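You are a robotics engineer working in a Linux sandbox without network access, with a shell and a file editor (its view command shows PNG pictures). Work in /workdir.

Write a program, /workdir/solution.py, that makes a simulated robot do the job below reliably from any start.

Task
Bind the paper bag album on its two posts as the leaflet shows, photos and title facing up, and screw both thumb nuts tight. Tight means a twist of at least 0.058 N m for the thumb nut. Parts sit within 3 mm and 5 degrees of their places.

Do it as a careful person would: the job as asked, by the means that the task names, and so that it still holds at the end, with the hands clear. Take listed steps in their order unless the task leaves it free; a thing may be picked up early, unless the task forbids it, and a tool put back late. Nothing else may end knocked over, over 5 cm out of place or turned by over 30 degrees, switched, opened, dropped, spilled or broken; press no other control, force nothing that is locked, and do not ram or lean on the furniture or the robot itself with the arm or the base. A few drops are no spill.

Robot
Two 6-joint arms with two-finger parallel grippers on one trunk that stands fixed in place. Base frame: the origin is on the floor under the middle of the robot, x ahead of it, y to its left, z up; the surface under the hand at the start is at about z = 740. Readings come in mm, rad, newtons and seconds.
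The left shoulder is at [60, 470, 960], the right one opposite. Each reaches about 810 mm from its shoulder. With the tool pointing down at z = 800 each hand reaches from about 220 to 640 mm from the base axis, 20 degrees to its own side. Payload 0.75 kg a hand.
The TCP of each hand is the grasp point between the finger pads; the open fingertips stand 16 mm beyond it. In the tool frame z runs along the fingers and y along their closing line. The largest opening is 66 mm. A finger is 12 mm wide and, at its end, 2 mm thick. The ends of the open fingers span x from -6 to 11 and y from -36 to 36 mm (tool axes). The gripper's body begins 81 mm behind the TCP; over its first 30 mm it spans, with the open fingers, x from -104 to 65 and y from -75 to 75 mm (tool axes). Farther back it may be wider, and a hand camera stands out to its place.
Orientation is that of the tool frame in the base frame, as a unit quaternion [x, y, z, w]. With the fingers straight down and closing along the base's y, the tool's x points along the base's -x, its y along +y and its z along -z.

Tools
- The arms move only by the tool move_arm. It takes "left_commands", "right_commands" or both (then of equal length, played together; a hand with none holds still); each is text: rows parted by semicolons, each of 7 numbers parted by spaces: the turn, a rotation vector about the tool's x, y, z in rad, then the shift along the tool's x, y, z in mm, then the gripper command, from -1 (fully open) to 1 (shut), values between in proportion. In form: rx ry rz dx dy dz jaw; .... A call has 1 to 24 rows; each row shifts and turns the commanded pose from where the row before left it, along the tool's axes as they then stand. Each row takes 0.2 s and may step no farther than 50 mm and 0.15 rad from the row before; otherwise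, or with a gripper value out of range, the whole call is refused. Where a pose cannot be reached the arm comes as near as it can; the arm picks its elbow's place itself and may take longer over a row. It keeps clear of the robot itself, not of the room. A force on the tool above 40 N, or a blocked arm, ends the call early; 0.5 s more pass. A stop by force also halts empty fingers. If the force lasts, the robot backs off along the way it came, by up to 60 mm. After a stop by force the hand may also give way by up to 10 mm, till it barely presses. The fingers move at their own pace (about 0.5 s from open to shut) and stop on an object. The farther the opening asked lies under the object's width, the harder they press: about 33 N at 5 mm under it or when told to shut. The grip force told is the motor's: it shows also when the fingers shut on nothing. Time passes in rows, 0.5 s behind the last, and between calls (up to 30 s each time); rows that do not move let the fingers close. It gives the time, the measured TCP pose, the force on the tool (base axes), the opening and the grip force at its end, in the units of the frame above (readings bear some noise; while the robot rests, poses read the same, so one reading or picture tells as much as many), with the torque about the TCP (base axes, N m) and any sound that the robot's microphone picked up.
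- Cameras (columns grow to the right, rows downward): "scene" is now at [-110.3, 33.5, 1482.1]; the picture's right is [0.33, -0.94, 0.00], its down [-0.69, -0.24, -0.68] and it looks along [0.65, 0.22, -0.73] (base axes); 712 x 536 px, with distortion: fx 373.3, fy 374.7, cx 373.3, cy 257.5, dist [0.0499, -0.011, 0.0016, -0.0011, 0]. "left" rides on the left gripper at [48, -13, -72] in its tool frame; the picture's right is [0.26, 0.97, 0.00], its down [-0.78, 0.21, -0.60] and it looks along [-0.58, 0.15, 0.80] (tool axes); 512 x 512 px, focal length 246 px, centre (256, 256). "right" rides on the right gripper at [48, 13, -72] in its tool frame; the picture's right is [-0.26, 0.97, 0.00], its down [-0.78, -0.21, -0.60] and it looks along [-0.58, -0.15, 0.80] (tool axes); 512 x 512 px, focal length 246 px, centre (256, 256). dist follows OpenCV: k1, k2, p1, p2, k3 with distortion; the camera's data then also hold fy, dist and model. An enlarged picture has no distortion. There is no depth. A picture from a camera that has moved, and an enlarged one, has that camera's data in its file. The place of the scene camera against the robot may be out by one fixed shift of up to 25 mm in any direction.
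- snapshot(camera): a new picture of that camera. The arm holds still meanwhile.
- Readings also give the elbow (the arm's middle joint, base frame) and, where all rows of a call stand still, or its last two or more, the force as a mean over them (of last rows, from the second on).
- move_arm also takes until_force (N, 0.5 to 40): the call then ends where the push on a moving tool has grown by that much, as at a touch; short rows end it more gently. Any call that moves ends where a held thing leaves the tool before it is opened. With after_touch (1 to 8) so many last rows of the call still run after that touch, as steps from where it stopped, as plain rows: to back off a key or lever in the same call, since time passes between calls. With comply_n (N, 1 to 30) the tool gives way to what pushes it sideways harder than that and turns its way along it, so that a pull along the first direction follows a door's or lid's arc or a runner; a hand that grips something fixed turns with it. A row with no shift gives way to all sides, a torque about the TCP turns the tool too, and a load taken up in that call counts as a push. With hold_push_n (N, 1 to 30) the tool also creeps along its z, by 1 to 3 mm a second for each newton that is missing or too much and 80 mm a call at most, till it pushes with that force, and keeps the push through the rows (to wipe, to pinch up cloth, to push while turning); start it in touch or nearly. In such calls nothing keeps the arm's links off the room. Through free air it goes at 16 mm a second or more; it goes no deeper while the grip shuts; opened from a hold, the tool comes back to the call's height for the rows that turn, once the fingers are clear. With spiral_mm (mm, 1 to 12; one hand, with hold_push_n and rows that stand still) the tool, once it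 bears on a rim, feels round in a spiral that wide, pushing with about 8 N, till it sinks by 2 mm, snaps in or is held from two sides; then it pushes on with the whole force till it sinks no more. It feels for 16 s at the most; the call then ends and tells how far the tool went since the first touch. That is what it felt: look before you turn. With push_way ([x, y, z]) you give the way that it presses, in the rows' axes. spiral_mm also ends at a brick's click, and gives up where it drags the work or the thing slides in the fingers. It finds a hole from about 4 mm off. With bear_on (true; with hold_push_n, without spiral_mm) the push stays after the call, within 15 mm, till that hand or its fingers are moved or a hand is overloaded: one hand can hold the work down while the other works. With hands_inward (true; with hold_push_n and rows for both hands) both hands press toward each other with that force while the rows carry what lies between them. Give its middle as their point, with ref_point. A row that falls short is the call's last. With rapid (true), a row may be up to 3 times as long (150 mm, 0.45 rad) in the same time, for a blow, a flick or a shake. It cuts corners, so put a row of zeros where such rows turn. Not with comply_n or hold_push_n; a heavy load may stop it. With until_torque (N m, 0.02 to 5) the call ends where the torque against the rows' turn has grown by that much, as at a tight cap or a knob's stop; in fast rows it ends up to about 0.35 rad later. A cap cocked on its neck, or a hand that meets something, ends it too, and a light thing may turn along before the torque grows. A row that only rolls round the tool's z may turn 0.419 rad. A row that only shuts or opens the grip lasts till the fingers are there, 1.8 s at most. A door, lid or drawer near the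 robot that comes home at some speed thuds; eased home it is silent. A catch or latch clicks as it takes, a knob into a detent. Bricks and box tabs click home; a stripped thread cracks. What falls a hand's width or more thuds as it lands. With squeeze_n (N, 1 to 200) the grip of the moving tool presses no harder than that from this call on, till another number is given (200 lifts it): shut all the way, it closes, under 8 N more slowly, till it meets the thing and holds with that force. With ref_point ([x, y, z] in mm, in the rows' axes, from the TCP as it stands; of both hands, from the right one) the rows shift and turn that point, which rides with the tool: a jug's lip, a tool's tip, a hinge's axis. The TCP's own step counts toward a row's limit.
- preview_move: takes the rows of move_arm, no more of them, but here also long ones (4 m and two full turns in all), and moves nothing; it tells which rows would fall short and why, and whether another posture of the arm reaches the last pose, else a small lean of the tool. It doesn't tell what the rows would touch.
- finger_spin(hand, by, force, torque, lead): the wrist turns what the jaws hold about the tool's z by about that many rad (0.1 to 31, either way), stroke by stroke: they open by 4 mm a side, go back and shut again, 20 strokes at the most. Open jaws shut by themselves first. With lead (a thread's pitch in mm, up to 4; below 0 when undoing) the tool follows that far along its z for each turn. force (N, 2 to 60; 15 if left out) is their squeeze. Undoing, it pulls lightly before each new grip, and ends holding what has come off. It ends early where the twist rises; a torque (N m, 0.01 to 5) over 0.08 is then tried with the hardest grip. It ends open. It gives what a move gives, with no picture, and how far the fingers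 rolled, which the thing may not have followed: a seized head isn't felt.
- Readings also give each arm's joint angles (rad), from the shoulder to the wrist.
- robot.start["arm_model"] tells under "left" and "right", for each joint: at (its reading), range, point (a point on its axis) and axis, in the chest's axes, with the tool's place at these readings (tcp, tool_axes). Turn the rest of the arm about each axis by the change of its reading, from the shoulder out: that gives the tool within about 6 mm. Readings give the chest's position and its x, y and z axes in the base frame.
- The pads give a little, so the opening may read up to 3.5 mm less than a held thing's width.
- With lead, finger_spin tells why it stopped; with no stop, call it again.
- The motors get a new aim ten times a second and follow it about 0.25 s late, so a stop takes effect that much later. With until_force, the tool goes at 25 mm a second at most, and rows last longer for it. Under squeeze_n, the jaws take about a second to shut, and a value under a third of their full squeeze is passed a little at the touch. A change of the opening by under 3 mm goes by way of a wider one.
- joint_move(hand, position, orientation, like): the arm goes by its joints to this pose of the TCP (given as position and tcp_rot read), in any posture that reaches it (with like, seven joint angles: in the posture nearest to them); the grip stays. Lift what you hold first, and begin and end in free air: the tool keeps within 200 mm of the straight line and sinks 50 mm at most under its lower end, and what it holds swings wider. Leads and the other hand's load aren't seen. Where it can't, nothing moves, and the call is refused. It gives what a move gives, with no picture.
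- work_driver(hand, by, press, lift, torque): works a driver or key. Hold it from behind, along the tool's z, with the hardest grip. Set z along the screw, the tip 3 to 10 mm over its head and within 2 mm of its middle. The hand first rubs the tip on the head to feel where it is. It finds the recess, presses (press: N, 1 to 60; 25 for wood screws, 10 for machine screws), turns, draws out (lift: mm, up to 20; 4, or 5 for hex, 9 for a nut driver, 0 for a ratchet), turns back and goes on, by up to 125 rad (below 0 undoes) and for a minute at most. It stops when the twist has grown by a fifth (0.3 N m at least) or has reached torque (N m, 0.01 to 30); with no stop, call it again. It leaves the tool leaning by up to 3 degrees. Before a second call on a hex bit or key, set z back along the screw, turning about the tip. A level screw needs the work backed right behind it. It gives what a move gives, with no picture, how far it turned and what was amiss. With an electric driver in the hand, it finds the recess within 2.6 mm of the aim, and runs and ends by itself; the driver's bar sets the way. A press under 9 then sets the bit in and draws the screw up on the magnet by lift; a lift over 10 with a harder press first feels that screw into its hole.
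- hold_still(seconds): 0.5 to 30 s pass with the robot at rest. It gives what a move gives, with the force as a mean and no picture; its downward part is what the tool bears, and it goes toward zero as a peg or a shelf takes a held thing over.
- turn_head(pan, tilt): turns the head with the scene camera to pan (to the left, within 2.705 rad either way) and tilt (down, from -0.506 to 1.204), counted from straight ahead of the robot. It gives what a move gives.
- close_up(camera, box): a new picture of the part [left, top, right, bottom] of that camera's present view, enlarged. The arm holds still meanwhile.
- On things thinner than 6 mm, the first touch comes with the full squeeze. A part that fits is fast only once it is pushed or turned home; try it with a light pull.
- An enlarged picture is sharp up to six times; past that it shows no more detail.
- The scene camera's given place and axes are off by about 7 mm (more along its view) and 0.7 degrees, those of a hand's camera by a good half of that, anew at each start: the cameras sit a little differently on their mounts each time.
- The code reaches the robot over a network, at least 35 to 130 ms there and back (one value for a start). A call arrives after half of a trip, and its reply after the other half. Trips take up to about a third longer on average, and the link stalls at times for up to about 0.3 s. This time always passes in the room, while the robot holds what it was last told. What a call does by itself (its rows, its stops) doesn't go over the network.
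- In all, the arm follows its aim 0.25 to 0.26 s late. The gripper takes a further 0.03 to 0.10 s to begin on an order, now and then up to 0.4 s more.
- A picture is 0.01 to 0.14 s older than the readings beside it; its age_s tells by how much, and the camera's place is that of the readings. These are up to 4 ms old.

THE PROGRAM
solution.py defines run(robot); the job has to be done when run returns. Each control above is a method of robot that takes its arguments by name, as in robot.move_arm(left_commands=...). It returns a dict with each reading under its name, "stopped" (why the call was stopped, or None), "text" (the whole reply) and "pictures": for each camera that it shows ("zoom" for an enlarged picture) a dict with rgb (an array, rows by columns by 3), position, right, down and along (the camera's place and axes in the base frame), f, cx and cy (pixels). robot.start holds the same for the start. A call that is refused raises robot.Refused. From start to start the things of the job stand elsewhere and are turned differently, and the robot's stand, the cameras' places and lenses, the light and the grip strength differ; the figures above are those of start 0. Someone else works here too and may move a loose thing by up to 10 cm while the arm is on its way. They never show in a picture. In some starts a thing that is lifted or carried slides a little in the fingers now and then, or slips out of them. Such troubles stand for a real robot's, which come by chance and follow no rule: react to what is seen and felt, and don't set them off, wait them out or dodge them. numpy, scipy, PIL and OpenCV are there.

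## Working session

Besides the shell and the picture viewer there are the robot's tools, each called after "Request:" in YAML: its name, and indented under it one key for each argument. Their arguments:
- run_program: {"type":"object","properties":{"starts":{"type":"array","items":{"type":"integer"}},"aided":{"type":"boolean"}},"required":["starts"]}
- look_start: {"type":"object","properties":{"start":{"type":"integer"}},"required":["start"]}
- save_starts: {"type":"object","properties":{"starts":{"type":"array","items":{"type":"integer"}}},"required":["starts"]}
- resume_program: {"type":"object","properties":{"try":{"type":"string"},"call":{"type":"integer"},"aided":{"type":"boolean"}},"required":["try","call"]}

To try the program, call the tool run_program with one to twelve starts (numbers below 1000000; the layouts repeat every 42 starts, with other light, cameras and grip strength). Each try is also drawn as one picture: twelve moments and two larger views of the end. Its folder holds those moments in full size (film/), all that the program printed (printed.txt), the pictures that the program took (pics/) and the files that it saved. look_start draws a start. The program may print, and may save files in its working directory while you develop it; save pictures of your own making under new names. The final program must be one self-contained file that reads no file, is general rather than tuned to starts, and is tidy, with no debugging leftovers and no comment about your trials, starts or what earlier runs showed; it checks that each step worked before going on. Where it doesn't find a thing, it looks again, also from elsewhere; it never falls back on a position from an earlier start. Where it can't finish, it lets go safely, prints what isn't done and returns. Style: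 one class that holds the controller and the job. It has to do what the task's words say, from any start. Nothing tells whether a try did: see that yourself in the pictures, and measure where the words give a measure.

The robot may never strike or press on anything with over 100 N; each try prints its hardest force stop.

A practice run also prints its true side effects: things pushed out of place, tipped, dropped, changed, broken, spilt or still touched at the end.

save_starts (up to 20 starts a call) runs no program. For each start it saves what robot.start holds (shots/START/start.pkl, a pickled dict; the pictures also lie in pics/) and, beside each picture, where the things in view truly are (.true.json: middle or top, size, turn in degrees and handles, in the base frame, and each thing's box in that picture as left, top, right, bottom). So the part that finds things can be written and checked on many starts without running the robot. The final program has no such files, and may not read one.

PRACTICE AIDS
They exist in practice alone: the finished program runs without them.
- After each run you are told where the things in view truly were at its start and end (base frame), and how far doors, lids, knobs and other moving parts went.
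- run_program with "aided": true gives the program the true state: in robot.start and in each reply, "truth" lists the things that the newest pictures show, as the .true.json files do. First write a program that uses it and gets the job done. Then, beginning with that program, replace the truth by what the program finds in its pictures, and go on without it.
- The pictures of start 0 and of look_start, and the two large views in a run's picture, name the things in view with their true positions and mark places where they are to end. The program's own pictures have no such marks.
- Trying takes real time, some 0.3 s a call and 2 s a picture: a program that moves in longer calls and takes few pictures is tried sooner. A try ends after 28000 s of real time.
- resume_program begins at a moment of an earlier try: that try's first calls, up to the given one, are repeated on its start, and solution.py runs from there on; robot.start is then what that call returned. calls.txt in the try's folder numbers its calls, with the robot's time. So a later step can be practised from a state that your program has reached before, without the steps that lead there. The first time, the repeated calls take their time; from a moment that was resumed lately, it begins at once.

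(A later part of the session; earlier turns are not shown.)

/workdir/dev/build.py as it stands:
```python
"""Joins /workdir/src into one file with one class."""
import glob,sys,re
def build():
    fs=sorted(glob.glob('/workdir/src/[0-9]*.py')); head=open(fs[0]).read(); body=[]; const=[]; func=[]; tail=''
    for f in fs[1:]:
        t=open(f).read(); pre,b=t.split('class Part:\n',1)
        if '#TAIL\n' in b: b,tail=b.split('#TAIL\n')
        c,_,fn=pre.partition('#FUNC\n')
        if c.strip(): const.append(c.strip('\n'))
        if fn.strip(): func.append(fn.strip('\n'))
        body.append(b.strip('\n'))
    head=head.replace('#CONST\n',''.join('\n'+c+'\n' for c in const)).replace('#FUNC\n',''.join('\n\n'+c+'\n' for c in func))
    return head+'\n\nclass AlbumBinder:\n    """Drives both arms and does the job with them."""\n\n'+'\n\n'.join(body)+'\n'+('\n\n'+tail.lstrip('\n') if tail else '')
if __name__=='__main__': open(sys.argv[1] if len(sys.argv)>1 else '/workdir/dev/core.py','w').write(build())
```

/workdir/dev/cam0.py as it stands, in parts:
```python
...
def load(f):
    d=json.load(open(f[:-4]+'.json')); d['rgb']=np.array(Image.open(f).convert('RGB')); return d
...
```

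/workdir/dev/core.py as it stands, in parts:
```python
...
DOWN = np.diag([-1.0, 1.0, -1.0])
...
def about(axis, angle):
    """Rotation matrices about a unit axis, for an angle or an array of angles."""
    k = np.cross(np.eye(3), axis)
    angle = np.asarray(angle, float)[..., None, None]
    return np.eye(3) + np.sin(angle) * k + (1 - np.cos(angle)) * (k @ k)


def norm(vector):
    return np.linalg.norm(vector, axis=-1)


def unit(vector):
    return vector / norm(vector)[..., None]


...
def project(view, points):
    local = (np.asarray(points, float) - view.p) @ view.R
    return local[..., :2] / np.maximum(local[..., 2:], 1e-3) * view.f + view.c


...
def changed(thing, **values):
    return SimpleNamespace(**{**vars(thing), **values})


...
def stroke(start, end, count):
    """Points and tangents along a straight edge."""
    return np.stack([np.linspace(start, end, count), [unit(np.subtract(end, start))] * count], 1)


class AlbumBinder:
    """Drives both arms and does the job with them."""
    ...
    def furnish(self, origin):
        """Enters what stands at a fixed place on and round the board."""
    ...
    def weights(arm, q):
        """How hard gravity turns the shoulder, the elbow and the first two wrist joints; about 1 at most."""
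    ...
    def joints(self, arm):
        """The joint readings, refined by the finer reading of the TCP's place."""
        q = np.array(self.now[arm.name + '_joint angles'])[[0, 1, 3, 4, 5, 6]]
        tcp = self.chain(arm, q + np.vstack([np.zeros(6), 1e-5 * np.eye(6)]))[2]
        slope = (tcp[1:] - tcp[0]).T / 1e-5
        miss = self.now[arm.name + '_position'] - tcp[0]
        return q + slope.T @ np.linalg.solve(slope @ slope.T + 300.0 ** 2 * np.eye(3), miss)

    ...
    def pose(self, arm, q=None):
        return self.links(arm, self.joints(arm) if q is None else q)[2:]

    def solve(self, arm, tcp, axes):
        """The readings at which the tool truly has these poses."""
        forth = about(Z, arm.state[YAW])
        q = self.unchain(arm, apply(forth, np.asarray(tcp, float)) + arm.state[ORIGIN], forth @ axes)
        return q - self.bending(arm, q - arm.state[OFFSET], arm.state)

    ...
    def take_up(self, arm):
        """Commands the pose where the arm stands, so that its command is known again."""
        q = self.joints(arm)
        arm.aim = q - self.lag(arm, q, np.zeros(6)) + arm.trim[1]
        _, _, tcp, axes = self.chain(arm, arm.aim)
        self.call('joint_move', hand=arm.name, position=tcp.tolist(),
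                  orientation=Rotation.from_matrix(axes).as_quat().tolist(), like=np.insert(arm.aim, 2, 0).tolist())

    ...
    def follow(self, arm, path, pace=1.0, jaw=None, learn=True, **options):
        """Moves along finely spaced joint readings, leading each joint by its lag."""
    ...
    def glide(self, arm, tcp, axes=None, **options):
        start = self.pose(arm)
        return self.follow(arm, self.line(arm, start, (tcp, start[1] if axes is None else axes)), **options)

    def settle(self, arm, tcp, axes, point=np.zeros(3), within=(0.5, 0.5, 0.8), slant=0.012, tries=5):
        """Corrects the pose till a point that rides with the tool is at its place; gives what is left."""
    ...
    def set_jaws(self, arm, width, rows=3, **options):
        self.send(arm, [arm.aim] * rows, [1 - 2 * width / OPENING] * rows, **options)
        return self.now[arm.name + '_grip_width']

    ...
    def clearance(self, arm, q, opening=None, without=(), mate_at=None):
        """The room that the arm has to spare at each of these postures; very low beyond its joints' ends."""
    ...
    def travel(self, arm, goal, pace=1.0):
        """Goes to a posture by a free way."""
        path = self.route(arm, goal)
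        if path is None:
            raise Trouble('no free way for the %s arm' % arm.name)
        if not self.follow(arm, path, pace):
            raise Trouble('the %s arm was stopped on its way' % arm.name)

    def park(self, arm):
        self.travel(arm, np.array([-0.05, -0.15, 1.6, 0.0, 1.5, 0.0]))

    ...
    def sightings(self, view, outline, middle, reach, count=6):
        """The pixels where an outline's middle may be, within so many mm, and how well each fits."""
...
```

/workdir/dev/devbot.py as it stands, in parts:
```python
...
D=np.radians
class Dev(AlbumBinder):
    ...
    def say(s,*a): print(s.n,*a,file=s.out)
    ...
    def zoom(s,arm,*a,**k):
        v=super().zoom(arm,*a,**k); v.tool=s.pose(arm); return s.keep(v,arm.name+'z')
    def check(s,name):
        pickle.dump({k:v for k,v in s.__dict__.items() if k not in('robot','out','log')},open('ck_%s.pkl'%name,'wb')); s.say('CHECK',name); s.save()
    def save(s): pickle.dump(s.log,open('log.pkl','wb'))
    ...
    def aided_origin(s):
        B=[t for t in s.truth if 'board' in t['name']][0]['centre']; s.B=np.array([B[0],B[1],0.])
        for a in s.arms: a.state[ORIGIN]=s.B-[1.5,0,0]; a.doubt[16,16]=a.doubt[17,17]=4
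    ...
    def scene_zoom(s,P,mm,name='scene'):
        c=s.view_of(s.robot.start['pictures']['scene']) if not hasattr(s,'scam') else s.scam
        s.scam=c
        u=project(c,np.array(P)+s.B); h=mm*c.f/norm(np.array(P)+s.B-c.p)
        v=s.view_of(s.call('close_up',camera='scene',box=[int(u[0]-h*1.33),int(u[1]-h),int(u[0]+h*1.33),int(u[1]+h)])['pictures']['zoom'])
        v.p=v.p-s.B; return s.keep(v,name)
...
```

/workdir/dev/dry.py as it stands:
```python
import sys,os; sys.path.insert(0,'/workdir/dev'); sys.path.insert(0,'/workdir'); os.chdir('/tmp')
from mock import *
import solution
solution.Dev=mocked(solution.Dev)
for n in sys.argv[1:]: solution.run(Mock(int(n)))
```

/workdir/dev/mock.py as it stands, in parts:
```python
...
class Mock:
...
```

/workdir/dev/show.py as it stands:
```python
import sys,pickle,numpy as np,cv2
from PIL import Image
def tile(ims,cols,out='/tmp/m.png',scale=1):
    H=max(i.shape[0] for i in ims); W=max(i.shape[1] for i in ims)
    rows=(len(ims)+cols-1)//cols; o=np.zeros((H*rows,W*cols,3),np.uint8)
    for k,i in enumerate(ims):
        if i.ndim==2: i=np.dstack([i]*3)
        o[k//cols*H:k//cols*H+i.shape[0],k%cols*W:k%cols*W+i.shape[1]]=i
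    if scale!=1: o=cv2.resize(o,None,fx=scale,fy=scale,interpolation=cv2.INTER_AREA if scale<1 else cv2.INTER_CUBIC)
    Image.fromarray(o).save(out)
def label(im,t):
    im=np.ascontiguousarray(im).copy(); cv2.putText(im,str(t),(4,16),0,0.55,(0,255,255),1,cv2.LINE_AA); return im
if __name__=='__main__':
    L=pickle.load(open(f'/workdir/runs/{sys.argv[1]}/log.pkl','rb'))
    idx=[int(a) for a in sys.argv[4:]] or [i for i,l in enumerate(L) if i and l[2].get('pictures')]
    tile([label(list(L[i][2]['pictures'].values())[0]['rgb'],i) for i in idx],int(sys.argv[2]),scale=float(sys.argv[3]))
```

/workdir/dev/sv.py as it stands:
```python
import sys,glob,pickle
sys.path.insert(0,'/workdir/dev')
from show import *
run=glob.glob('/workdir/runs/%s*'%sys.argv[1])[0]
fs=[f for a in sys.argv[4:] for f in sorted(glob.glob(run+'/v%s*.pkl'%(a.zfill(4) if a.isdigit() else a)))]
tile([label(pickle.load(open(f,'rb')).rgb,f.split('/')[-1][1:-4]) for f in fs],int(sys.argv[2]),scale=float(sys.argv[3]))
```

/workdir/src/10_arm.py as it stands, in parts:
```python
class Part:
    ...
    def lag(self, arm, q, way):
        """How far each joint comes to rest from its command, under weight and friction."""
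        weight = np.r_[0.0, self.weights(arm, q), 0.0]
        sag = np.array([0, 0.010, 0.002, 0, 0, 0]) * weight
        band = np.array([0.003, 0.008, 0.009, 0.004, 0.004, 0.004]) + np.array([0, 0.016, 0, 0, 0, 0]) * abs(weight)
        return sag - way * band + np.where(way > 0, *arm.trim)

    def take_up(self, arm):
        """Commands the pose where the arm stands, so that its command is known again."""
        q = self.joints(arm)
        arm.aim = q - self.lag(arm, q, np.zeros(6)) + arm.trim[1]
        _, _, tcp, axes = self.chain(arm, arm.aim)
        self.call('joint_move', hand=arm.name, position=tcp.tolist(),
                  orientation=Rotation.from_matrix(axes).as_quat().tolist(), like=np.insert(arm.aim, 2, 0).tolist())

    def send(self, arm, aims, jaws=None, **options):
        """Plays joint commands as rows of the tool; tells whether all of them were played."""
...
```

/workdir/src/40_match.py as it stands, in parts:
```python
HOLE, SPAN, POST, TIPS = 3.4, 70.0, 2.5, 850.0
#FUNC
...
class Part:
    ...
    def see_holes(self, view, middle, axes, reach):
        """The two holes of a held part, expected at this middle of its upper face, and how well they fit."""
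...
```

View /tmp/m.png

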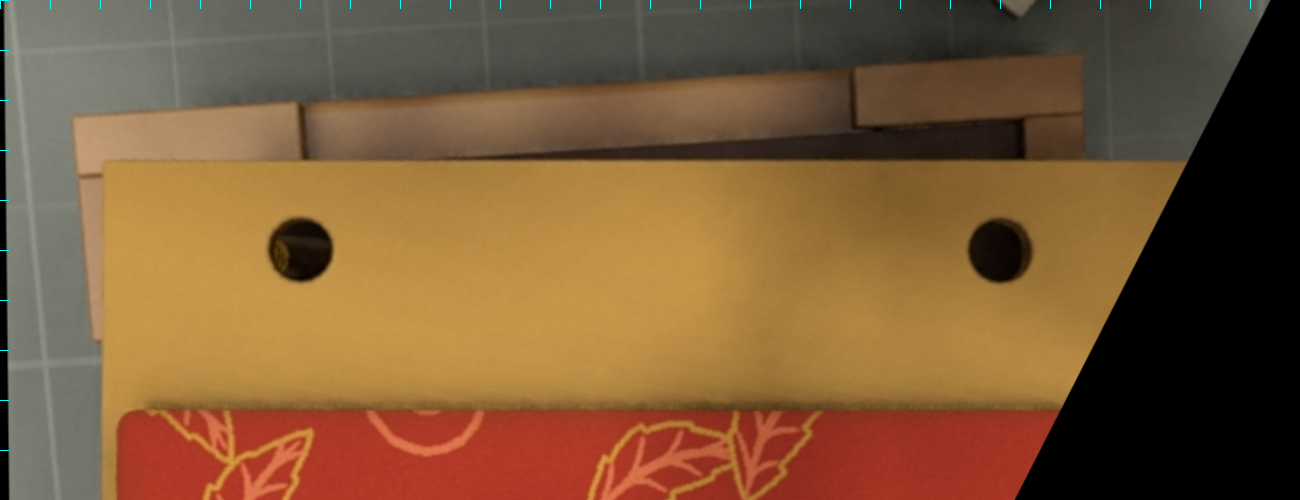

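```bash
cd /workdir; sed -i 's/^HOLE, SPAN, POST, TIPS = 3.4/HOLE, SPAN, POST, TIPS = 3.13/' src/40_match.py; python3 dev/build.py
cat > solution.py <<'E'
import sys; sys.path.insert(0,'/workdir/dev')
from devbot import *
def run(robot):
    b=Dev(robot,'/workdir/runs/013_start0/ck_hover.pkl'); L,R=b.arms; b.top=807
    b.posts=np.array([[5.1,52,850],[75.1,52,850]])
    o,A=b.inh; o=o+4*A[:,2]
    def obs(reach=6):
        nonlocal o,A
        p,T=b.pose(R); v=b.zoom(L,b.posts,20); H,fit=b.see_holes(v,p+T@o,T@A,reach)
        b.say('holes',(H-b.posts).ravel(),'%.2f'%fit,'pred',p+T@o-b.posts.mean(0),'F',b.now['right_ft_force'],b.now['right_ft_torque'],b.now['right_grip_width'])
        return H
    def learn(H):
        nonlocal o,A
        p,T=b.pose(R); n=T@A[:,2]; ex=unit(H[1]-H[0]); o=T.T@(H.mean(0)-p); A=T.T@np.stack([ex,np.cross(n,ex),n],1)
    def goal(h,tilt=-5):
        T=about(X,D(tilt))@A.T; return b.posts.mean(0)+h*Z-T@o,T
    learn(obs(15))
    for i in range(2):
        b.glide(R,*goal(8),pace=.3); b.settle(R,*goal(8),o,within=(.6,.6,1.5),tries=3); learn(obs())
    for h in (5,2,-1,-4,-8,-14):
        b.glide(R,*goal(h),pace=.1,learn=False); obs()
    b.scene_zoom([30,0,850],90)
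    b.check('in')
    b.glide(R,*goal(-28,-3),pace=.2,learn=False); obs(); b.scene_zoom([30,0,850],90)
    b.set_jaws(R,14); b.scene_zoom([30,0,850],90)
    p,T=b.pose(R); b.glide(R,p-45*T[:,2],pace=.4); b.scene_zoom([30,0,850],90); b.zoom(L,b.posts,20)
    b.check('done')
E
```

```text
(no output)
```

Request:
resume_program:
  try: "013_start0"
  call: 41
  aided: true

```text
start 0: the program ran to its end; ended at 82 s after 32 calls; force stops 0; side effects: none; picture: runs/014_start0/film.png
truly, at the start (base frame, mm): paper bag page middle [521.0, -55.0, 819.0], turned -180.0 degrees; spacer strip middle [541.0, 306.0, 760.0], turned -132.0 degrees; paper bag page middle [347.0, -55.0, 819.0], turned -180.0 degrees; spacer strip middle [349.0, 260.0, 760.0], turned -75.0 degrees; paper bag page middle [463.0, -55.0, 819.0], turned -180.0 degrees; spacer strip middle [400.0, 401.0, 760.0], turned -74.0 degrees; paper bag page middle [405.0, -55.0, 819.0], turned -180.0 degrees; spacer strip middle [520.0, 486.0, 770.0], turned -90.0 degrees; floral front cover middle [582.0, -55.0, 822.0], turned -22.0 degrees; thumb nut middle [527.0, 52.0, 765.0], turned -136.0 degrees; thumb nut middle [388.0, 97.0, 765.0], turned 17.0 degrees; post-bound back cover middle [505.0, 180.0, 826.0], turned -90.0 degrees; binding project board middle [465.0, 180.0, 774.0], turned -90.0 degrees
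truly, at the end (base frame, mm): paper bag page middle [503.0, 180.0, 810.0], turned -91.0 degrees; spacer strip middle [541.0, 306.0, 760.0], turned -132.0 degrees; paper bag page middle [346.0, -55.0, 819.0], turned -180.0 degrees; spacer strip middle [349.0, 260.0, 760.0], turned -75.0 degrees; paper bag page middle [462.0, -55.0, 819.0], turned -180.0 degrees; spacer strip middle [400.0, 401.0, 760.0], turned -74.0 degrees; paper bag page middle [404.0, -55.0, 819.0], turned -180.0 degrees; spacer strip middle [520.0, 486.0, 770.0], turned -90.0 degrees; floral front cover middle [582.0, -55.0, 822.0], turned -21.0 degrees; thumb nut middle [527.0, 52.0, 765.0], turned -136.0 degrees; thumb nut middle [375.0, 87.0, 766.0], turned -57.0 degrees; post-bound back cover middle [505.0, 180.0, 826.0], turned -90.0 degrees; binding project board middle [465.0, 180.0, 774.0], turned -90.0 degrees; album binding leaflet middle [792.0, 123.0, 873.0], turned -90.0 degrees
```

```bash
cd /workdir; cat runs/014*/out.txt | cut -c1-200; python3 dev/sv.py 014 3 0.7 '*scene' 73
```

```text
42 holes [ 5.99  0.18  7.37  5.86 -4.15  7.46] 0.75 pred [-0.9   1.37  9.6 ] F [4.7, 7.6, -4.0] [-0.1, 0.19, 0.12] 6.6
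47 holes [-0.96 -1.33  1.77 -0.96 -1.18  1.1 ] 0.76 pred [-1.31 -1.31  0.9 ] F [3.7, 11.3, -6.0] [0.16, -0.13, -0.13] 6.6
52 holes [-0.81 -0.37  2.5  -0.82 -0.91  1.71] 0.76 pred [-0.35 -0.81  2.6 ] F [5.7, 11.0, -6.9] [0.01, 0.01, -0.08] 6.6
54 holes [-1.26 -0.62  2.5  -1.26 -0.98  1.89] 0.75 pred [-1.36 -0.65  2.2 ] F [-0.4, 1.5, -3.0] [0.06, -0.02, -0.14] 6.6
56 holes [-1.38 -0.95 -1.52 -1.38 -0.96 -1.59] 0.71 pred [-1.94 -0.6  -1.22] F [-3.2, -5.6, 3.8] [-0.08, 0.18, 0.07] 6.6
58 holes [-0.92 -1.03 -5.49 -0.92 -1.3  -5.89] 0.61 pred [-1.44 -0.79 -5.42] F [-3.8, -7.4, 3.7] [0.07, -0.11, 0.06] 6.6
60 holes [ -0.92  -0.86 -10.08  -0.92  -1.   -10.61] 0.51 pred [ -1.43  -0.71 -10.06] F [-4.8, -9.9, 4.8] [0.07, -0.04, -0.04] 6.6
62 holes [  0.86  -0.82 -10.98   0.86  -0.74 -11.08] 0.47 pred [ -0.34  -0.52 -13.61] F [-3.3, -8.8, 4.7] [-0.11, 0.15, 0.17] 6.6
64 holes [  0.44  -0.82 -18.17   0.44  -1.14 -18.22] 0.46 pred [ -0.01  -0.58 -17.04] F [-5.7, -9.3, 5.8] [-0.23, 0.43, 0.19] 6.6
65 CHECK in
67 holes [ 1.72  2.53 -8.78  1.7   2.34 -7.12] 0.52 pred [ 1.12  2.98 -7.78] F [-8.5, -15.1, 17.0] [-1.35, 1.76, 0.58] 6.6
73 CHECK done
```

View /tmp/m.png

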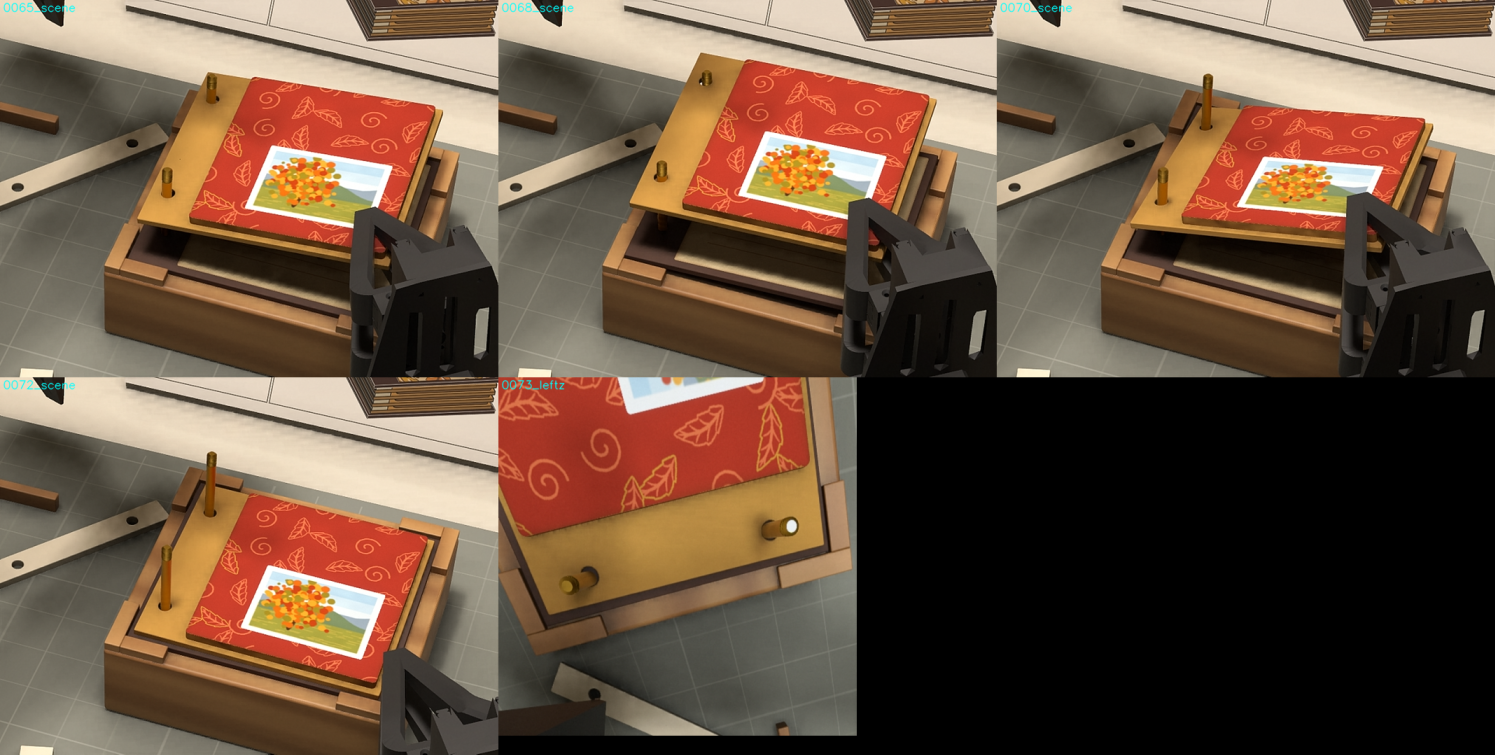

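```bash
cd /workdir; cat > solution.py <<'E'
import sys; sys.path.insert(0,'/workdir/dev')
from devbot import *
def run(robot):
    b=Dev(robot); b.aided_origin(); b.furnish(b.B); L,R=b.arms
    for a in b.arms: b.take_up(a)
    rng=np.random.default_rng(int(b.B[1])+100); data=[]
    b.park(R)
    for a in b.arms:
        for k in range(9):
            while True:
                q=rng.uniform([0,-.4,.5,-2.5,.5,-2],[1.1,1.15,2.2,2.5,1.9,2]); p,T=b.pose(a,q)
                if b.clearance(a,q)>55 and p[2]<1000 and T[2,2]<0.1: break
            b.travel(a,q); a.trim*=0
            s=rng.choice([-1,1],6)
            for sg,d in ((1,0),(-1,0),(1,0),(1,.002),(-1,.002)):
                b.follow(a,np.linspace(b.joints(a),q+d-sg*s*.025,5),learn=False)
                b.follow(a,np.linspace(b.joints(a),q+d,5),learn=False,pace=.3)
                data.append((a.name,k,a.aim,b.joints(a),a.way,b.weights(a,q),q+d))
        b.park(a)
    pickle.dump(data,open('data.pkl','wb')); b.save()
E
python3 dev/dry.py 1 2
```

```text
(no output)
```

Request:
run_program:
  starts: [1,2,4]
  aided: true

```text
start 1: the program ran to its end; ended at 274 s after 206 calls; force stops 0; side effects: none; picture: runs/015_start1/film.png
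truly, at the start (base frame, mm): paper bag page middle [521.0, -55.0, 819.0], turned -180.0 degrees; spacer strip middle [451.0, 310.0, 760.0], turned -144.0 degrees; paper bag page middle [347.0, -55.0, 819.0], turned -180.0 degrees; spacer strip middle [354.0, 183.0, 760.0], turned -95.0 degrees; paper bag page middle [463.0, -55.0, 819.0], turned -180.0 degrees; spacer strip middle [338.0, 349.0, 760.0], turned 31.0 degrees; paper bag page middle [405.0, -55.0, 819.0], turned -180.0 degrees; spacer strip middle [409.0, 473.0, 760.0], turned -37.0 degrees; floral front cover middle [582.0, -55.0, 822.0], turned -25.0 degrees; thumb nut middle [395.0, 64.0, 765.0], turned 133.0 degrees; thumb nut middle [426.0, 137.0, 765.0], turned -111.0 degrees; post-bound back cover middle [505.0, 180.0, 826.0], turned -90.0 degrees; binding project board middle [465.0, 180.0, 774.0], turned -90.0 degrees
truly, at the end (base frame, mm): paper bag page middle [521.0, -55.0, 819.0], turned -180.0 degrees; spacer strip middle [451.0, 310.0, 760.0], turned -144.0 degrees; paper bag page middle [347.0, -55.0, 819.0], turned -180.0 degrees; spacer strip middle [354.0, 183.0, 760.0], turned -95.0 degrees; paper bag page middle [463.0, -55.0, 819.0], turned -180.0 degrees; spacer strip middle [338.0, 349.0, 760.0], turned 31.0 degrees; paper bag page middle [405.0, -55.0, 819.0], turned -180.0 degrees; spacer strip middle [409.0, 473.0, 760.0], turned -37.0 degrees; floral front cover middle [582.0, -55.0, 822.0], turned -25.0 degrees; thumb nut middle [395.0, 64.0, 765.0], turned 133.0 degrees; thumb nut middle [426.0, 137.0, 765.0], turned -111.0 degrees; post-bound back cover middle [505.0, 180.0, 826.0], turned -90.0 degrees

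start 2: the program ran to its end; ended at 280 s after 206 calls; force stops 0; side effects: none; picture: runs/015_start2/film.png
truly, at the start (base frame, mm): paper bag page middle [471.0, -105.0, 819.0], turned -180.0 degrees; spacer strip middle [283.0, 202.0, 760.0], turned -172.0 degrees; paper bag page middle [297.0, -105.0, 819.0], turned -180.0 degrees; spacer strip middle [470.0, 342.0, 770.0], turned -90.0 degrees; paper bag page middle [413.0, -105.0, 819.0], turned -180.0 degrees; spacer strip middle [510.0, 229.0, 760.0], turned 88.0 degrees; paper bag page middle [355.0, -105.0, 819.0], turned -180.0 degrees; spacer strip middle [319.0, 429.0, 760.0], turned 92.0 degrees; floral front cover middle [532.0, -105.0, 822.0], turned -18.0 degrees; thumb nut middle [553.0, 389.0, 765.0], turned 135.0 degrees; thumb nut middle [342.0, 128.0, 765.0], turned -147.0 degrees; post-bound back cover middle [455.0, 130.0, 826.0], turned -90.0 degrees; binding project board middle [415.0, 130.0, 774.0], turned -90.0 degrees
truly, at the end (base frame, mm): paper bag page middle [471.0, -105.0, 819.0], turned -180.0 degrees; spacer strip middle [283.0, 202.0, 760.0], turned -172.0 degrees; paper bag page middle [297.0, -105.0, 819.0], turned -180.0 degrees; spacer strip middle [470.0, 342.0, 770.0], turned -90.0 degrees; paper bag page middle [413.0, -105.0, 819.0], turned -180.0 degrees; spacer strip middle [510.0, 229.0, 760.0], turned 88.0 degrees; paper bag page middle [355.0, -105.0, 819.0], turned -180.0 degrees; spacer strip middle [319.0, 429.0, 760.0], turned 92.0 degrees; floral front cover middle [532.0, -105.0, 822.0], turned -18.0 degrees; thumb nut middle [553.0, 389.0, 765.0], turned 135.0 degrees; thumb nut middle [342.0, 128.0, 765.0], turned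 -147.0 degrees; cloth middle [624.0, 633.0, 746.0], its own corners [[486.0, 735.0, 743.0], [485.0, 528.0, 745.0], [775.0, 553.0, 741.0], [761.0, 692.0, 741.0]], 59% lying open

start 4: the program ran to its end; ended at 302 s after 210 calls; force stops 0; side effects: none; picture: runs/015_start4/film.png
truly, at the start (base frame, mm): paper bag page middle [521.0, -255.0, 819.0], turned -180.0 degrees; spacer strip middle [388.0, -90.0, 760.0], turned -8.0 degrees; paper bag page middle [347.0, -255.0, 819.0], turned -180.0 degrees; spacer strip middle [319.0, 176.0, 760.0], turned 6.0 degrees; paper bag page middle [463.0, -255.0, 819.0], turned -180.0 degrees; spacer strip middle [377.0, 296.0, 760.0], turned 131.0 degrees; paper bag page middle [405.0, -255.0, 819.0], turned -180.0 degrees; spacer strip middle [395.0, 59.0, 760.0], turned -11.0 degrees; floral front cover middle [582.0, -255.0, 822.0], turned -20.0 degrees; thumb nut middle [457.0, -116.0, 765.0], turned -87.0 degrees; thumb nut middle [501.0, 294.0, 765.0], turned 92.0 degrees; post-bound back cover middle [505.0, -20.0, 826.0], turned -90.0 degrees; binding project board middle [465.0, -20.0, 774.0], turned -90.0 degrees
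truly, at the end (base frame, mm): paper bag page middle [521.0, -255.0, 819.0], turned -180.0 degrees; spacer strip middle [388.0, -90.0, 760.0], turned -8.0 degrees; paper bag page middle [347.0, -255.0, 819.0], turned -180.0 degrees; spacer strip middle [319.0, 176.0, 760.0], turned 6.0 degrees; paper bag page middle [463.0, -255.0, 819.0], turned -180.0 degrees; spacer strip middle [377.0, 296.0, 760.0], turned 131.0 degrees; paper bag page middle [405.0, -255.0, 819.0], turned -180.0 degrees; spacer strip middle [395.0, 59.0, 760.0], turned -11.0 degrees; floral front cover middle [582.0, -255.0, 822.0], turned -20.0 degrees; thumb nut middle [457.0, -116.0, 765.0], turned -87.0 degrees; thumb nut middle [501.0, 294.0, 765.0], turned 92.0 degrees; cloth middle [674.0, 483.0, 746.0], its own corners [[536.0, 585.0, 743.0], [535.0, 378.0, 745.0], [825.0, 403.0, 741.0], [812.0, 541.0, 741.0]], 59% lying open
```

```bash
cd /workdir
cat > /tmp/t4.py <<'E'
import pickle,numpy as np
np.set_printoptions(precision=1,suppress=True,linewidth=200)
for r in (1,2,4):
    d=pickle.load(open(f'/workdir/runs/015_start{r}/data.pkl','rb'))
    for h in ('left','right'):
        e=np.array([x[3]-x[2] for x in d if x[0]==h])*1000; s=np.array([x[4] for x in d if x[0]==h]); w=np.array([np.r_[0,x[5],0] for x in d if x[0]==h])
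        out=[]
        for j in range(6):
            A=np.c_[w[:,j],-s[:,j],-s[:,j]*abs(w[:,j]),np.ones(len(w))]
            c=np.linalg.solve(A.T@A+0.02*np.eye(4),A.T@e[:,j]); out.append('%s %.1f'%(c,(e[:,j]-A@c).std()))
        print(r,h[0],' | '.join(out))
        E=e.reshape(9,5,6); print('    rep',(E[:,0]-E[:,2]).std(0)/1.41,(E[:,3]-E[:,2]).std(0)/1.41,(E[:,4]-E[:,1]).std(0)/1.41)
E
python3 /tmp/t4.py
```

```text
1 l [0.  3.1 0.  0.7] 1.6 | [31.   7.9 17.8  5.2] 5.5 | [-17.8   9.   -5.3  12.5] 5.2 | [ 8.8  1.   3.1 -0.2] 2.5 | [ 8.3  5.1 -0.4  3.3] 4.2 | [0.  2.9 0.  1.1] 3.3
    rep [1.2 9.3 4.  2.1 4.1 2.8] [1.2 4.  1.2 2.  1.4 2.2] [1.4 2.9 3.8 1.7 3.  1.1]
1 r [0.  3.4 0.  0.5] 1.9 | [25.8  6.4 19.3  6.9] 2.5 | [10.8  6.8  1.8  0.9] 4.0 | [8.5 2.3 1.2 0.6] 2.7 | [ 2.1  4.8 -1.2 -3.5] 3.1 | [0.  3.4 0.  1.2] 3.4
    rep [1.4 2.4 3.9 2.2 3.3 2.9] [0.8 1.8 2.  1.9 1.9 2.6] [1.3 1.9 3.2 1.7 1.9 2.7]
2 l [0.  3.  0.  0.2] 1.5 | [21.8  9.5 12.7  7.8] 5.6 | [ 6.5  9.  -0.9  0.4] 6.4 | [ 9.   1.1  5.3 -2.2] 2.6 | [ 7.4  5.3 -1.8  1.9] 3.8 | [ 0.   4.   0.  -0.2] 3.6
    rep [1.4 2.8 7.1 2.6 4.1 3.5] [1.4 3.3 4.8 2.1 3.  4. ] [1.1 2.1 3.7 2.6 2.9 3.2]
2 r [ 0.   3.1  0.  -1.4] 1.9 | [35.1  6.6 18.8  3.5] 2.2 | [ 7.8  5.4  4.3 -1.4] 2.8 | [ 5.3  3.7 -0.1  0.7] 2.3 | [ 4.3  5.1 -1.5  0.3] 2.7 | [ 0.   3.3  0.  -3. ] 3.1
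    rep [1.7 2.1 2.3 2.2 2.7 2.4] [1.7 1.9 3.1 2.2 2.9 2.6] [1.6 1.3 2.7 1.1 2.5 2.2]
4 l [ 0.   3.2  0.  -1.2] 1.6 | [25.4  7.5 19.4  8.7] 4.4 | [-2.5  9.1 -2.7  5.6] 3.1 | [8.8 2.  0.6 0.6] 3.1 | [ 4.2  4.6 -1.7  0.9] 2.8 | [ 0.   3.1  0.  -1.1] 3.4
    rep [1.2 3.9 1.4 2.9 2.  3.4] [1.7 3.9 1.6 3.5 2.5 2.7] [0.9 3.  2.3 2.9 2.4 2.6]
4 r [ 0.   2.8  0.  -0.3] 1.6 | [27.5 11.1 13.9  5.5] 5.1 | [12.2  8.1 -0.1 -3.1] 3.0 | [ 6.   2.   2.3 -0.4] 2.5 | [1.8 4.1 1.7 0.3] 2.8 | [ 0.   2.9  0.  -0.3] 2.9
    rep [1.2 9.6 2.4 1.6 3.  2.7] [ 1.5 10.6  1.8  1.7  2.   2.6] [1.3 4.7 3.  2.6 3.3 3.3]
```

```bash
cd /workdir; python3 - <<'E'
p='/workdir/src/10_arm.py'; t=open(p).read()
i=t.index("        weight = np.r_[0.0, self.weights"); j=t.index("    def take_up")
t=t[:i]+'''        weight = np.r_[0.0, self.weights(arm, q), 0.0]
        sag = np.array([0, 28, 9, 8, 5, 0]) * weight + [0, 6, 0, 0, 0, 0]
        band = np.array([3.1, 7, 7, 2, 4.3, 3.3]) + np.array([0, 18, 2, 2, 0, 0]) * abs(weight)
        return (sag - way * band) / 1000 + np.where(way > 0, *arm.trim)

'''+t[j:]
open(p,'w').write(t)
E
python3 dev/build.py; cat > solution.py <<'E'
import sys; sys.path.insert(0,'/workdir/dev')
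from devbot import *
def run(robot):
    b=Dev(robot); b.aided_origin(); b.furnish(b.B); L,R=b.arms
    for a in b.arms: b.take_up(a)
    b.park(R)
    np.set_printoptions(precision=1)
    q=b.solve(L,[0,150,900],about(Y,-D(10))@DOWN); b.travel(L,q); b.say(q)
    def step(aims,tag):
        q0=b.joints(L); b.send(L,aims); b.say(tag,(b.joints(L)-q0)*1000,(b.joints(L)-L.aim)*1000)
    c=b.joints(L)-b.lag(L,q,np.zeros(6))+L.trim[1]; e=np.eye(6)
    step([c]*2,'centre')
    for i in range(3): step([c],'zero')
    for i in range(6): step([c+e[1]*.015*(-1)**i],'sh1')
    for i in range(6): step(list(np.linspace(L.aim,c+e[1]*.015*(-1)**i,7)[1:]),'sh6')
    c=L.aim
    for i in range(10): step([c+e[1]*(.03+.004*i)],'down')
    c=L.aim
    for i in range(8): step([c-e[2]*.02]*2+[c+e[2]*.012],'elbow')
    c=L.aim
    for i in range(8): step([c-e[2]*.02]*2+list(c+e[2]*np.linspace(0,.012,6)[:,None]),'elbowslow')
    c=L.aim
    for i in range(8): step([c-e[0]*.01]*2+[c+e[0]*.005],'waist')
E
```

```text
(no output)
```

Request:
run_program:
  starts: [2]
  aided: true

```text
start 2: the program ran to its end; ended at 69 s after 54 calls; force stops 0; side effects: none; picture: runs/016_start2/film.png
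truly, at the start (base frame, mm): paper bag page middle [471.0, -105.0, 819.0], turned -180.0 degrees; spacer strip middle [283.0, 202.0, 760.0], turned -172.0 degrees; paper bag page middle [297.0, -105.0, 819.0], turned -180.0 degrees; spacer strip middle [470.0, 342.0, 770.0], turned -90.0 degrees; paper bag page middle [413.0, -105.0, 819.0], turned -180.0 degrees; spacer strip middle [510.0, 229.0, 760.0], turned 88.0 degrees; paper bag page middle [355.0, -105.0, 819.0], turned -180.0 degrees; spacer strip middle [319.0, 429.0, 760.0], turned 92.0 degrees; floral front cover middle [532.0, -105.0, 822.0], turned -18.0 degrees; thumb nut middle [553.0, 389.0, 765.0], turned 135.0 degrees; thumb nut middle [342.0, 128.0, 765.0], turned -147.0 degrees; post-bound back cover middle [455.0, 130.0, 826.0], turned -90.0 degrees; binding project board middle [415.0, 130.0, 774.0], turned -90.0 degrees
truly, at the end (base frame, mm): paper bag page middle [471.0, -105.0, 819.0], turned -180.0 degrees; spacer strip middle [283.0, 202.0, 760.0], turned -172.0 degrees; paper bag page middle [297.0, -105.0, 819.0], turned -180.0 degrees; spacer strip middle [470.0, 342.0, 770.0], turned -90.0 degrees; paper bag page middle [413.0, -105.0, 819.0], turned -180.0 degrees; spacer strip middle [510.0, 229.0, 760.0], turned 88.0 degrees; paper bag page middle [355.0, -105.0, 819.0], turned -180.0 degrees; spacer strip middle [319.0, 429.0, 760.0], turned 92.0 degrees; floral front cover middle [532.0, -105.0, 822.0], turned -18.0 degrees; thumb nut middle [342.0, 128.0, 765.0], turned -147.0 degrees; post-bound back cover middle [455.0, 130.0, 826.0], turned -90.0 degrees; binding project board middle [415.0, 130.0, 774.0], turned -90.0 degrees; album binding leaflet middle [757.0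, 145.0, 873.0], turned -84.0 degrees; cloth middle [624.0, 633.0, 746.0], its own corners [[486.0, 735.0, 743.0], [485.0, 528.0, 745.0], [775.0, 553.0, 741.0], [761.0, 692.0, 741.0]], 59% lying open
```

```bash
cd /workdir; cat runs/016*/out.txt
```

```text
4 [ 0.5  0.2  1.9 -0.1  0.9  0.6]
5 centre [-0.2 -0.4  2.4 -0.1 -5.2  0. ] [-0.2 19.8  9.   0.5 -4.5  0. ]
6 zero [ 0.2 -0.2  0.   0.1  0.1  0. ] [ 0.  19.7  9.   0.6 -4.4  0. ]
7 zero [0. 0. 0. 0. 0. 0.] [ 0.  19.7  9.   0.6 -4.4  0. ]
8 zero [ 0.1 -0.9  0.4  0.1 -0.2  0. ] [ 0.1 18.8  9.4  0.7 -4.6  0. ]
9 sh1 [ 0.9 -0.   0.1 -0.4  0.1  0. ] [ 1.   3.7  9.5  0.2 -4.4  0. ]
10 sh1 [ 0.2  1.  -0.6  0.1  7.   0. ] [ 1.3 34.7  8.9  0.3  2.5  0. ]
11 sh1 [-0.1  0.8 -0.8  1.  -1.5  0. ] [1.2 5.5 8.1 1.3 1.  0. ]
12 sh1 [-0.9  0.3 -0.6  0.4  1.5 -1. ] [ 0.3 35.8  7.5  1.8  2.5 -1. ]
13 sh1 [ 1.  -0.2 -0.1 -0.4  0.1  0. ] [ 1.3  5.5  7.4  1.3  2.6 -1. ]
14 sh1 [-0.6 -0.2 -0.1  0.5 -2.1  0. ] [ 0.7 35.4  7.3  1.9  0.5 -1. ]
15 sh6 [-0.9 -0.4  0.1 -0.4 -1.8 -4. ] [-0.2  5.   7.3  1.5 -1.3 -5. ]
16 sh6 [-0.2 -1.2 -0.  -0.1  3.7  0. ] [-0.4 33.7  7.3  1.5  2.4 -5. ]
17 sh6 [-0.2 -0.1 -1.2  1.9 -2.1 -2. ] [-0.6  3.7  6.1  3.4  0.3 -7. ]
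18 sh6 [-0.4 -0.3  0.  -1.7  3.1  0. ] [-0.9 33.4  6.1  1.6  3.4 -7. ]
19 sh6 [ 0.1 -0.2  0.3  1.7 -4.7  2. ] [-0.8  3.2  6.4  3.3 -1.3 -5. ]
20 sh6 [-0.5  0.2 -0.3  2.2  1.7 -2. ] [-1.4 33.3  6.1  5.5  0.4 -7. ]
21 down [ 0.7 -0.3 -0.3 -4.1 -0.1  2. ] [-0.7  3.1  5.8  1.3  0.4 -5. ]
22 down [ 0.3  6.7 -0.4 -0.9  1.9  0. ] [-0.5  5.8  5.5  0.4  2.2 -5. ]
23 down [0.1 2.  0.1 0.1 0.  0. ] [-0.3  3.8  5.5  0.4  2.3 -5. ]
24 down [-0.   0.   0.4  0.  -3.8  0. ] [-0.3 -0.2  5.9  0.5 -1.5 -5. ]
25 down [-0.1  6.3 -0.  -0.  -0.1  0. ] [-0.4  2.1  5.9  0.4 -1.6 -5. ]
26 down [0.2 2.3 0.3 0.1 0.  0. ] [-0.2  0.4  6.2  0.5 -1.6 -5. ]
27 down [-0.2  4.3  0.3 -0.   0.1  0. ] [-0.4  0.8  6.4  0.5 -1.5 -5. ]
28 down [ 0.3  2.  -0.1  0.1  0.3  0. ] [-0.1 -1.3  6.3  0.6 -1.2 -5. ]
29 down [-0.5  9.1 -0.  -0.2 -0.1  0. ] [-0.6  3.9  6.3  0.4 -1.3 -5. ]
30 down [-0.   0.4  0.1  0.  -0.1  0. ] [-0.6  0.3  6.4  0.4 -1.3 -5. ]
31 elbow [0.1 3.4 2.6 1.  1.6 0. ] [-0.5  3.7 -3.   1.4  0.2 -5. ]
32 elbow [-0.2  1.2 -0.3 -1.1  0.1  0. ] [-0.7  4.9 -3.3  0.3  0.4 -5. ]
33 elbow [ 0.   0.1  4.4  0.  -3.8  4. ] [-0.7  5.1  1.1  0.3 -3.5 -1. ]
34 elbow [ 0.3  0.9 -8.   1.2  4.3  0. ] [-0.4  5.9 -6.9  1.5  0.8 -1. ]
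35 elbow [ 0.2  3.4  2.4 -2.9  1.8  3. ] [-0.2  9.3 -4.5 -1.5  2.7  2. ]
36 elbow [-0.1 -0.2  6.1  2.  -3.9  0. ] [-0.3  9.2  1.5  0.5 -1.2  2. ]
37 elbow [ 0.3  0.1 -2.4 -1.9 -0.3  0. ] [ 0.   9.3 -0.9 -1.4 -1.6  2. ]
38 elbow [-0.4 -0.1  3.2  2.8 -1.8  0. ] [-0.4  9.2  2.3  1.5 -3.4  2. ]
39 elbowslow [ 1.9 -0.2  1.7 -3.1  5.9  4. ] [ 1.5  8.9 -8.  -1.6  2.5  6. ]
40 elbowslow [ 0.3  0.3  2.3  2.1 -1.9  0. ] [ 1.8  9.2 -5.7  0.5  0.6  6. ]
41 elbowslow [ 0.   0.1  1.7  0.  -2.2  0. ] [ 1.8  9.3 -4.   0.5 -1.6  6. ]
42 elbowslow [ 0.2  1.6 -1.6  0.1  2.  -2. ] [ 2.  10.9 -5.6  0.6  0.4  4. ]
43 elbowslow [-0.2  0.  -3.7  0.9  0.2 -2. ] [ 1.8 10.9 -9.2  1.5  0.6  2. ]
44 elbowslow [-0.5  1.5  5.2  1.8 -2.3 -2. ] [ 1.3 12.4 -4.1  3.3 -1.7  0. ]
45 elbowslow [ 0.3  0.1 -2.1 -4.9  1.9  2. ] [ 1.6 12.6 -6.1 -1.6  0.2  2. ]
46 elbowslow [-0.1  0.2 -3.   3.  -1.4  0. ] [ 1.4 12.8 -9.1  1.4 -1.3  2. ]
47 waist [ 1.9  1.3  0.8 -1.1  3.5  0. ] [-1.6 14.1 -8.3  0.3  2.3  2. ]
48 waist [-0.4  0.3  0.9 -0.1 -3.5  2. ] [-2.  14.4 -7.4  0.2 -1.2  4. ]
49 waist [-1.2  2.2  0.   0.3 -0.1 -2. ] [-3.2 16.6 -7.4  0.5 -1.3  2. ]
50 waist [ 2.2 -0.4  1.5 -1.9  3.9  2. ] [-1.  16.1 -5.8 -1.4  2.5  4. ]
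51 waist [-0.3 -0.1  1.4 -0.1 -2.3  0. ] [-1.3 16.  -4.4 -1.5  0.2  4. ]
52 waist [ 1.5  0.1  0.8 -0.2 -1.5  0. ] [ 0.2 16.1 -3.6 -1.7 -1.3  4. ]
53 waist [-1.   0.4  0.4 -1.6  0.1  2. ] [-0.9 16.5 -3.2 -3.3 -1.2  6. ]
54 waist [-0.1  0.3  0.1 -0.  -0.   0. ] [-1.  16.7 -3.1 -3.4 -1.2  6. ]
```

```bash
cd /workdir; cat > /tmp/t5.py <<'E'
import sys; sys.path.insert(0,'/workdir/dev')
from devbot import *; from show import *; from mock import Mock
from scipy.optimize import minimize
V=[]
for n in range(46):
    m=Mock(n); b=AlbumBinder(m)
    for a in b.arms: V.append((changed(a.camera),m.start[a.name+'_grip_width']))
def outl(P,s,w):
    xt,xo,yo,xi,yi,t=P
    pts=np.array([[xo,yo,0],[xt,t,16],[xt,0,16],[0,0,16],[xi,yi,0]])+[0,w/2,0]; pts[:,1]*=s
    return np.vstack([stroke(pts[0],pts[1],12),stroke(pts[2],pts[3],9)[1:-1],stroke(pts[3],pts[4],12)[1:]]),np.array([3.5,s*w/2,16])
def meas(P,VV):
    out=[]
    for v,w in VV:
        r=[b.sightings(v,*outl(P,s,w),14,1) for s in (-1,1)]
        out.append([*r[0][0][0],*r[1][0][0],r[0][1][0],r[1][1][0]])
    return np.array(out)
P=np.array([7,11,10,-6,0,2.]); M=meas(P,V); print(np.percentile(M[:,4:],[5,25,50,75],axis=0))
good=[V[i] for i in np.argsort(-M[:,4:].min(1))[:16]]
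best=meas(P,good)[:,4:].mean()
for st in (1,.5,.25):
  for it in range(2):
    for i in range(6):
        for d in (st,-st):
            while True:
                Q=P.copy(); Q[i]+=d; s=meas(Q,good)[:,4:].mean()
                if s>best+1e-4: best,P=s,Q
                else: break
print(P,best); M=meas(P,V); print(np.percentile(M[:,4:],[2,10,25,50,75],axis=0))
from scipy.optimize import least_squares
T=[]
for (v,w),m in zip(V,M):
    f=lambda t: (project(changed(v,p=v.p+t),[[3.5,-w/2,16],[3.5,w/2,16]]).ravel()-m[:4])
    r=least_squares(f,np.zeros(3)); T.append([*r.x,norm(r.fun)])
T=np.array(T); ok=(T[:,3]<2.5)&(M[:,4:].min(1)>.4); print(ok.sum(),T[ok].mean(0),T[ok].std(0),T[::2][ok[::2]].mean(0),T[1::2][ok[1::2]].mean(0))
ims=[]
for k in (0,1,16,17):
    v,w=V[k]; im=cv2.resize(v.rgb,None,fx=3,fy=3,interpolation=cv2.INTER_CUBIC)
    for j,s in enumerate((-1,1)):
        o,m=outl(P,s,w)
        for u in project(v,o[:,0])+M[k,2*j:2*j+2]-project(v,m): cv2.circle(im,tuple(np.round(u*3+1).astype(int)),1,(0,255,255),-1)
    ims.append(im[500:900,350:1150])
tile(ims,2)
E
python3 /tmp/t5.py
```

```text
[[0.48 0.38]
 [0.55 0.5 ]
 [0.61 0.59]
 [0.66 0.63]]
[ 8.   11.5  10.75 -4.    0.25  3.75] 0.7026475910097361
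[[0.55 0.37]
 [0.58 0.46]
 [0.62 0.53]
 [0.67 0.66]
 [0.73 0.7 ]]
83 [ 1.17 -0.37  0.25  0.67] [3.42 2.59 3.58 0.55] [ 1.31 -0.26 -0.02  0.73] [ 1.   -0.49  0.56  0.61]
```

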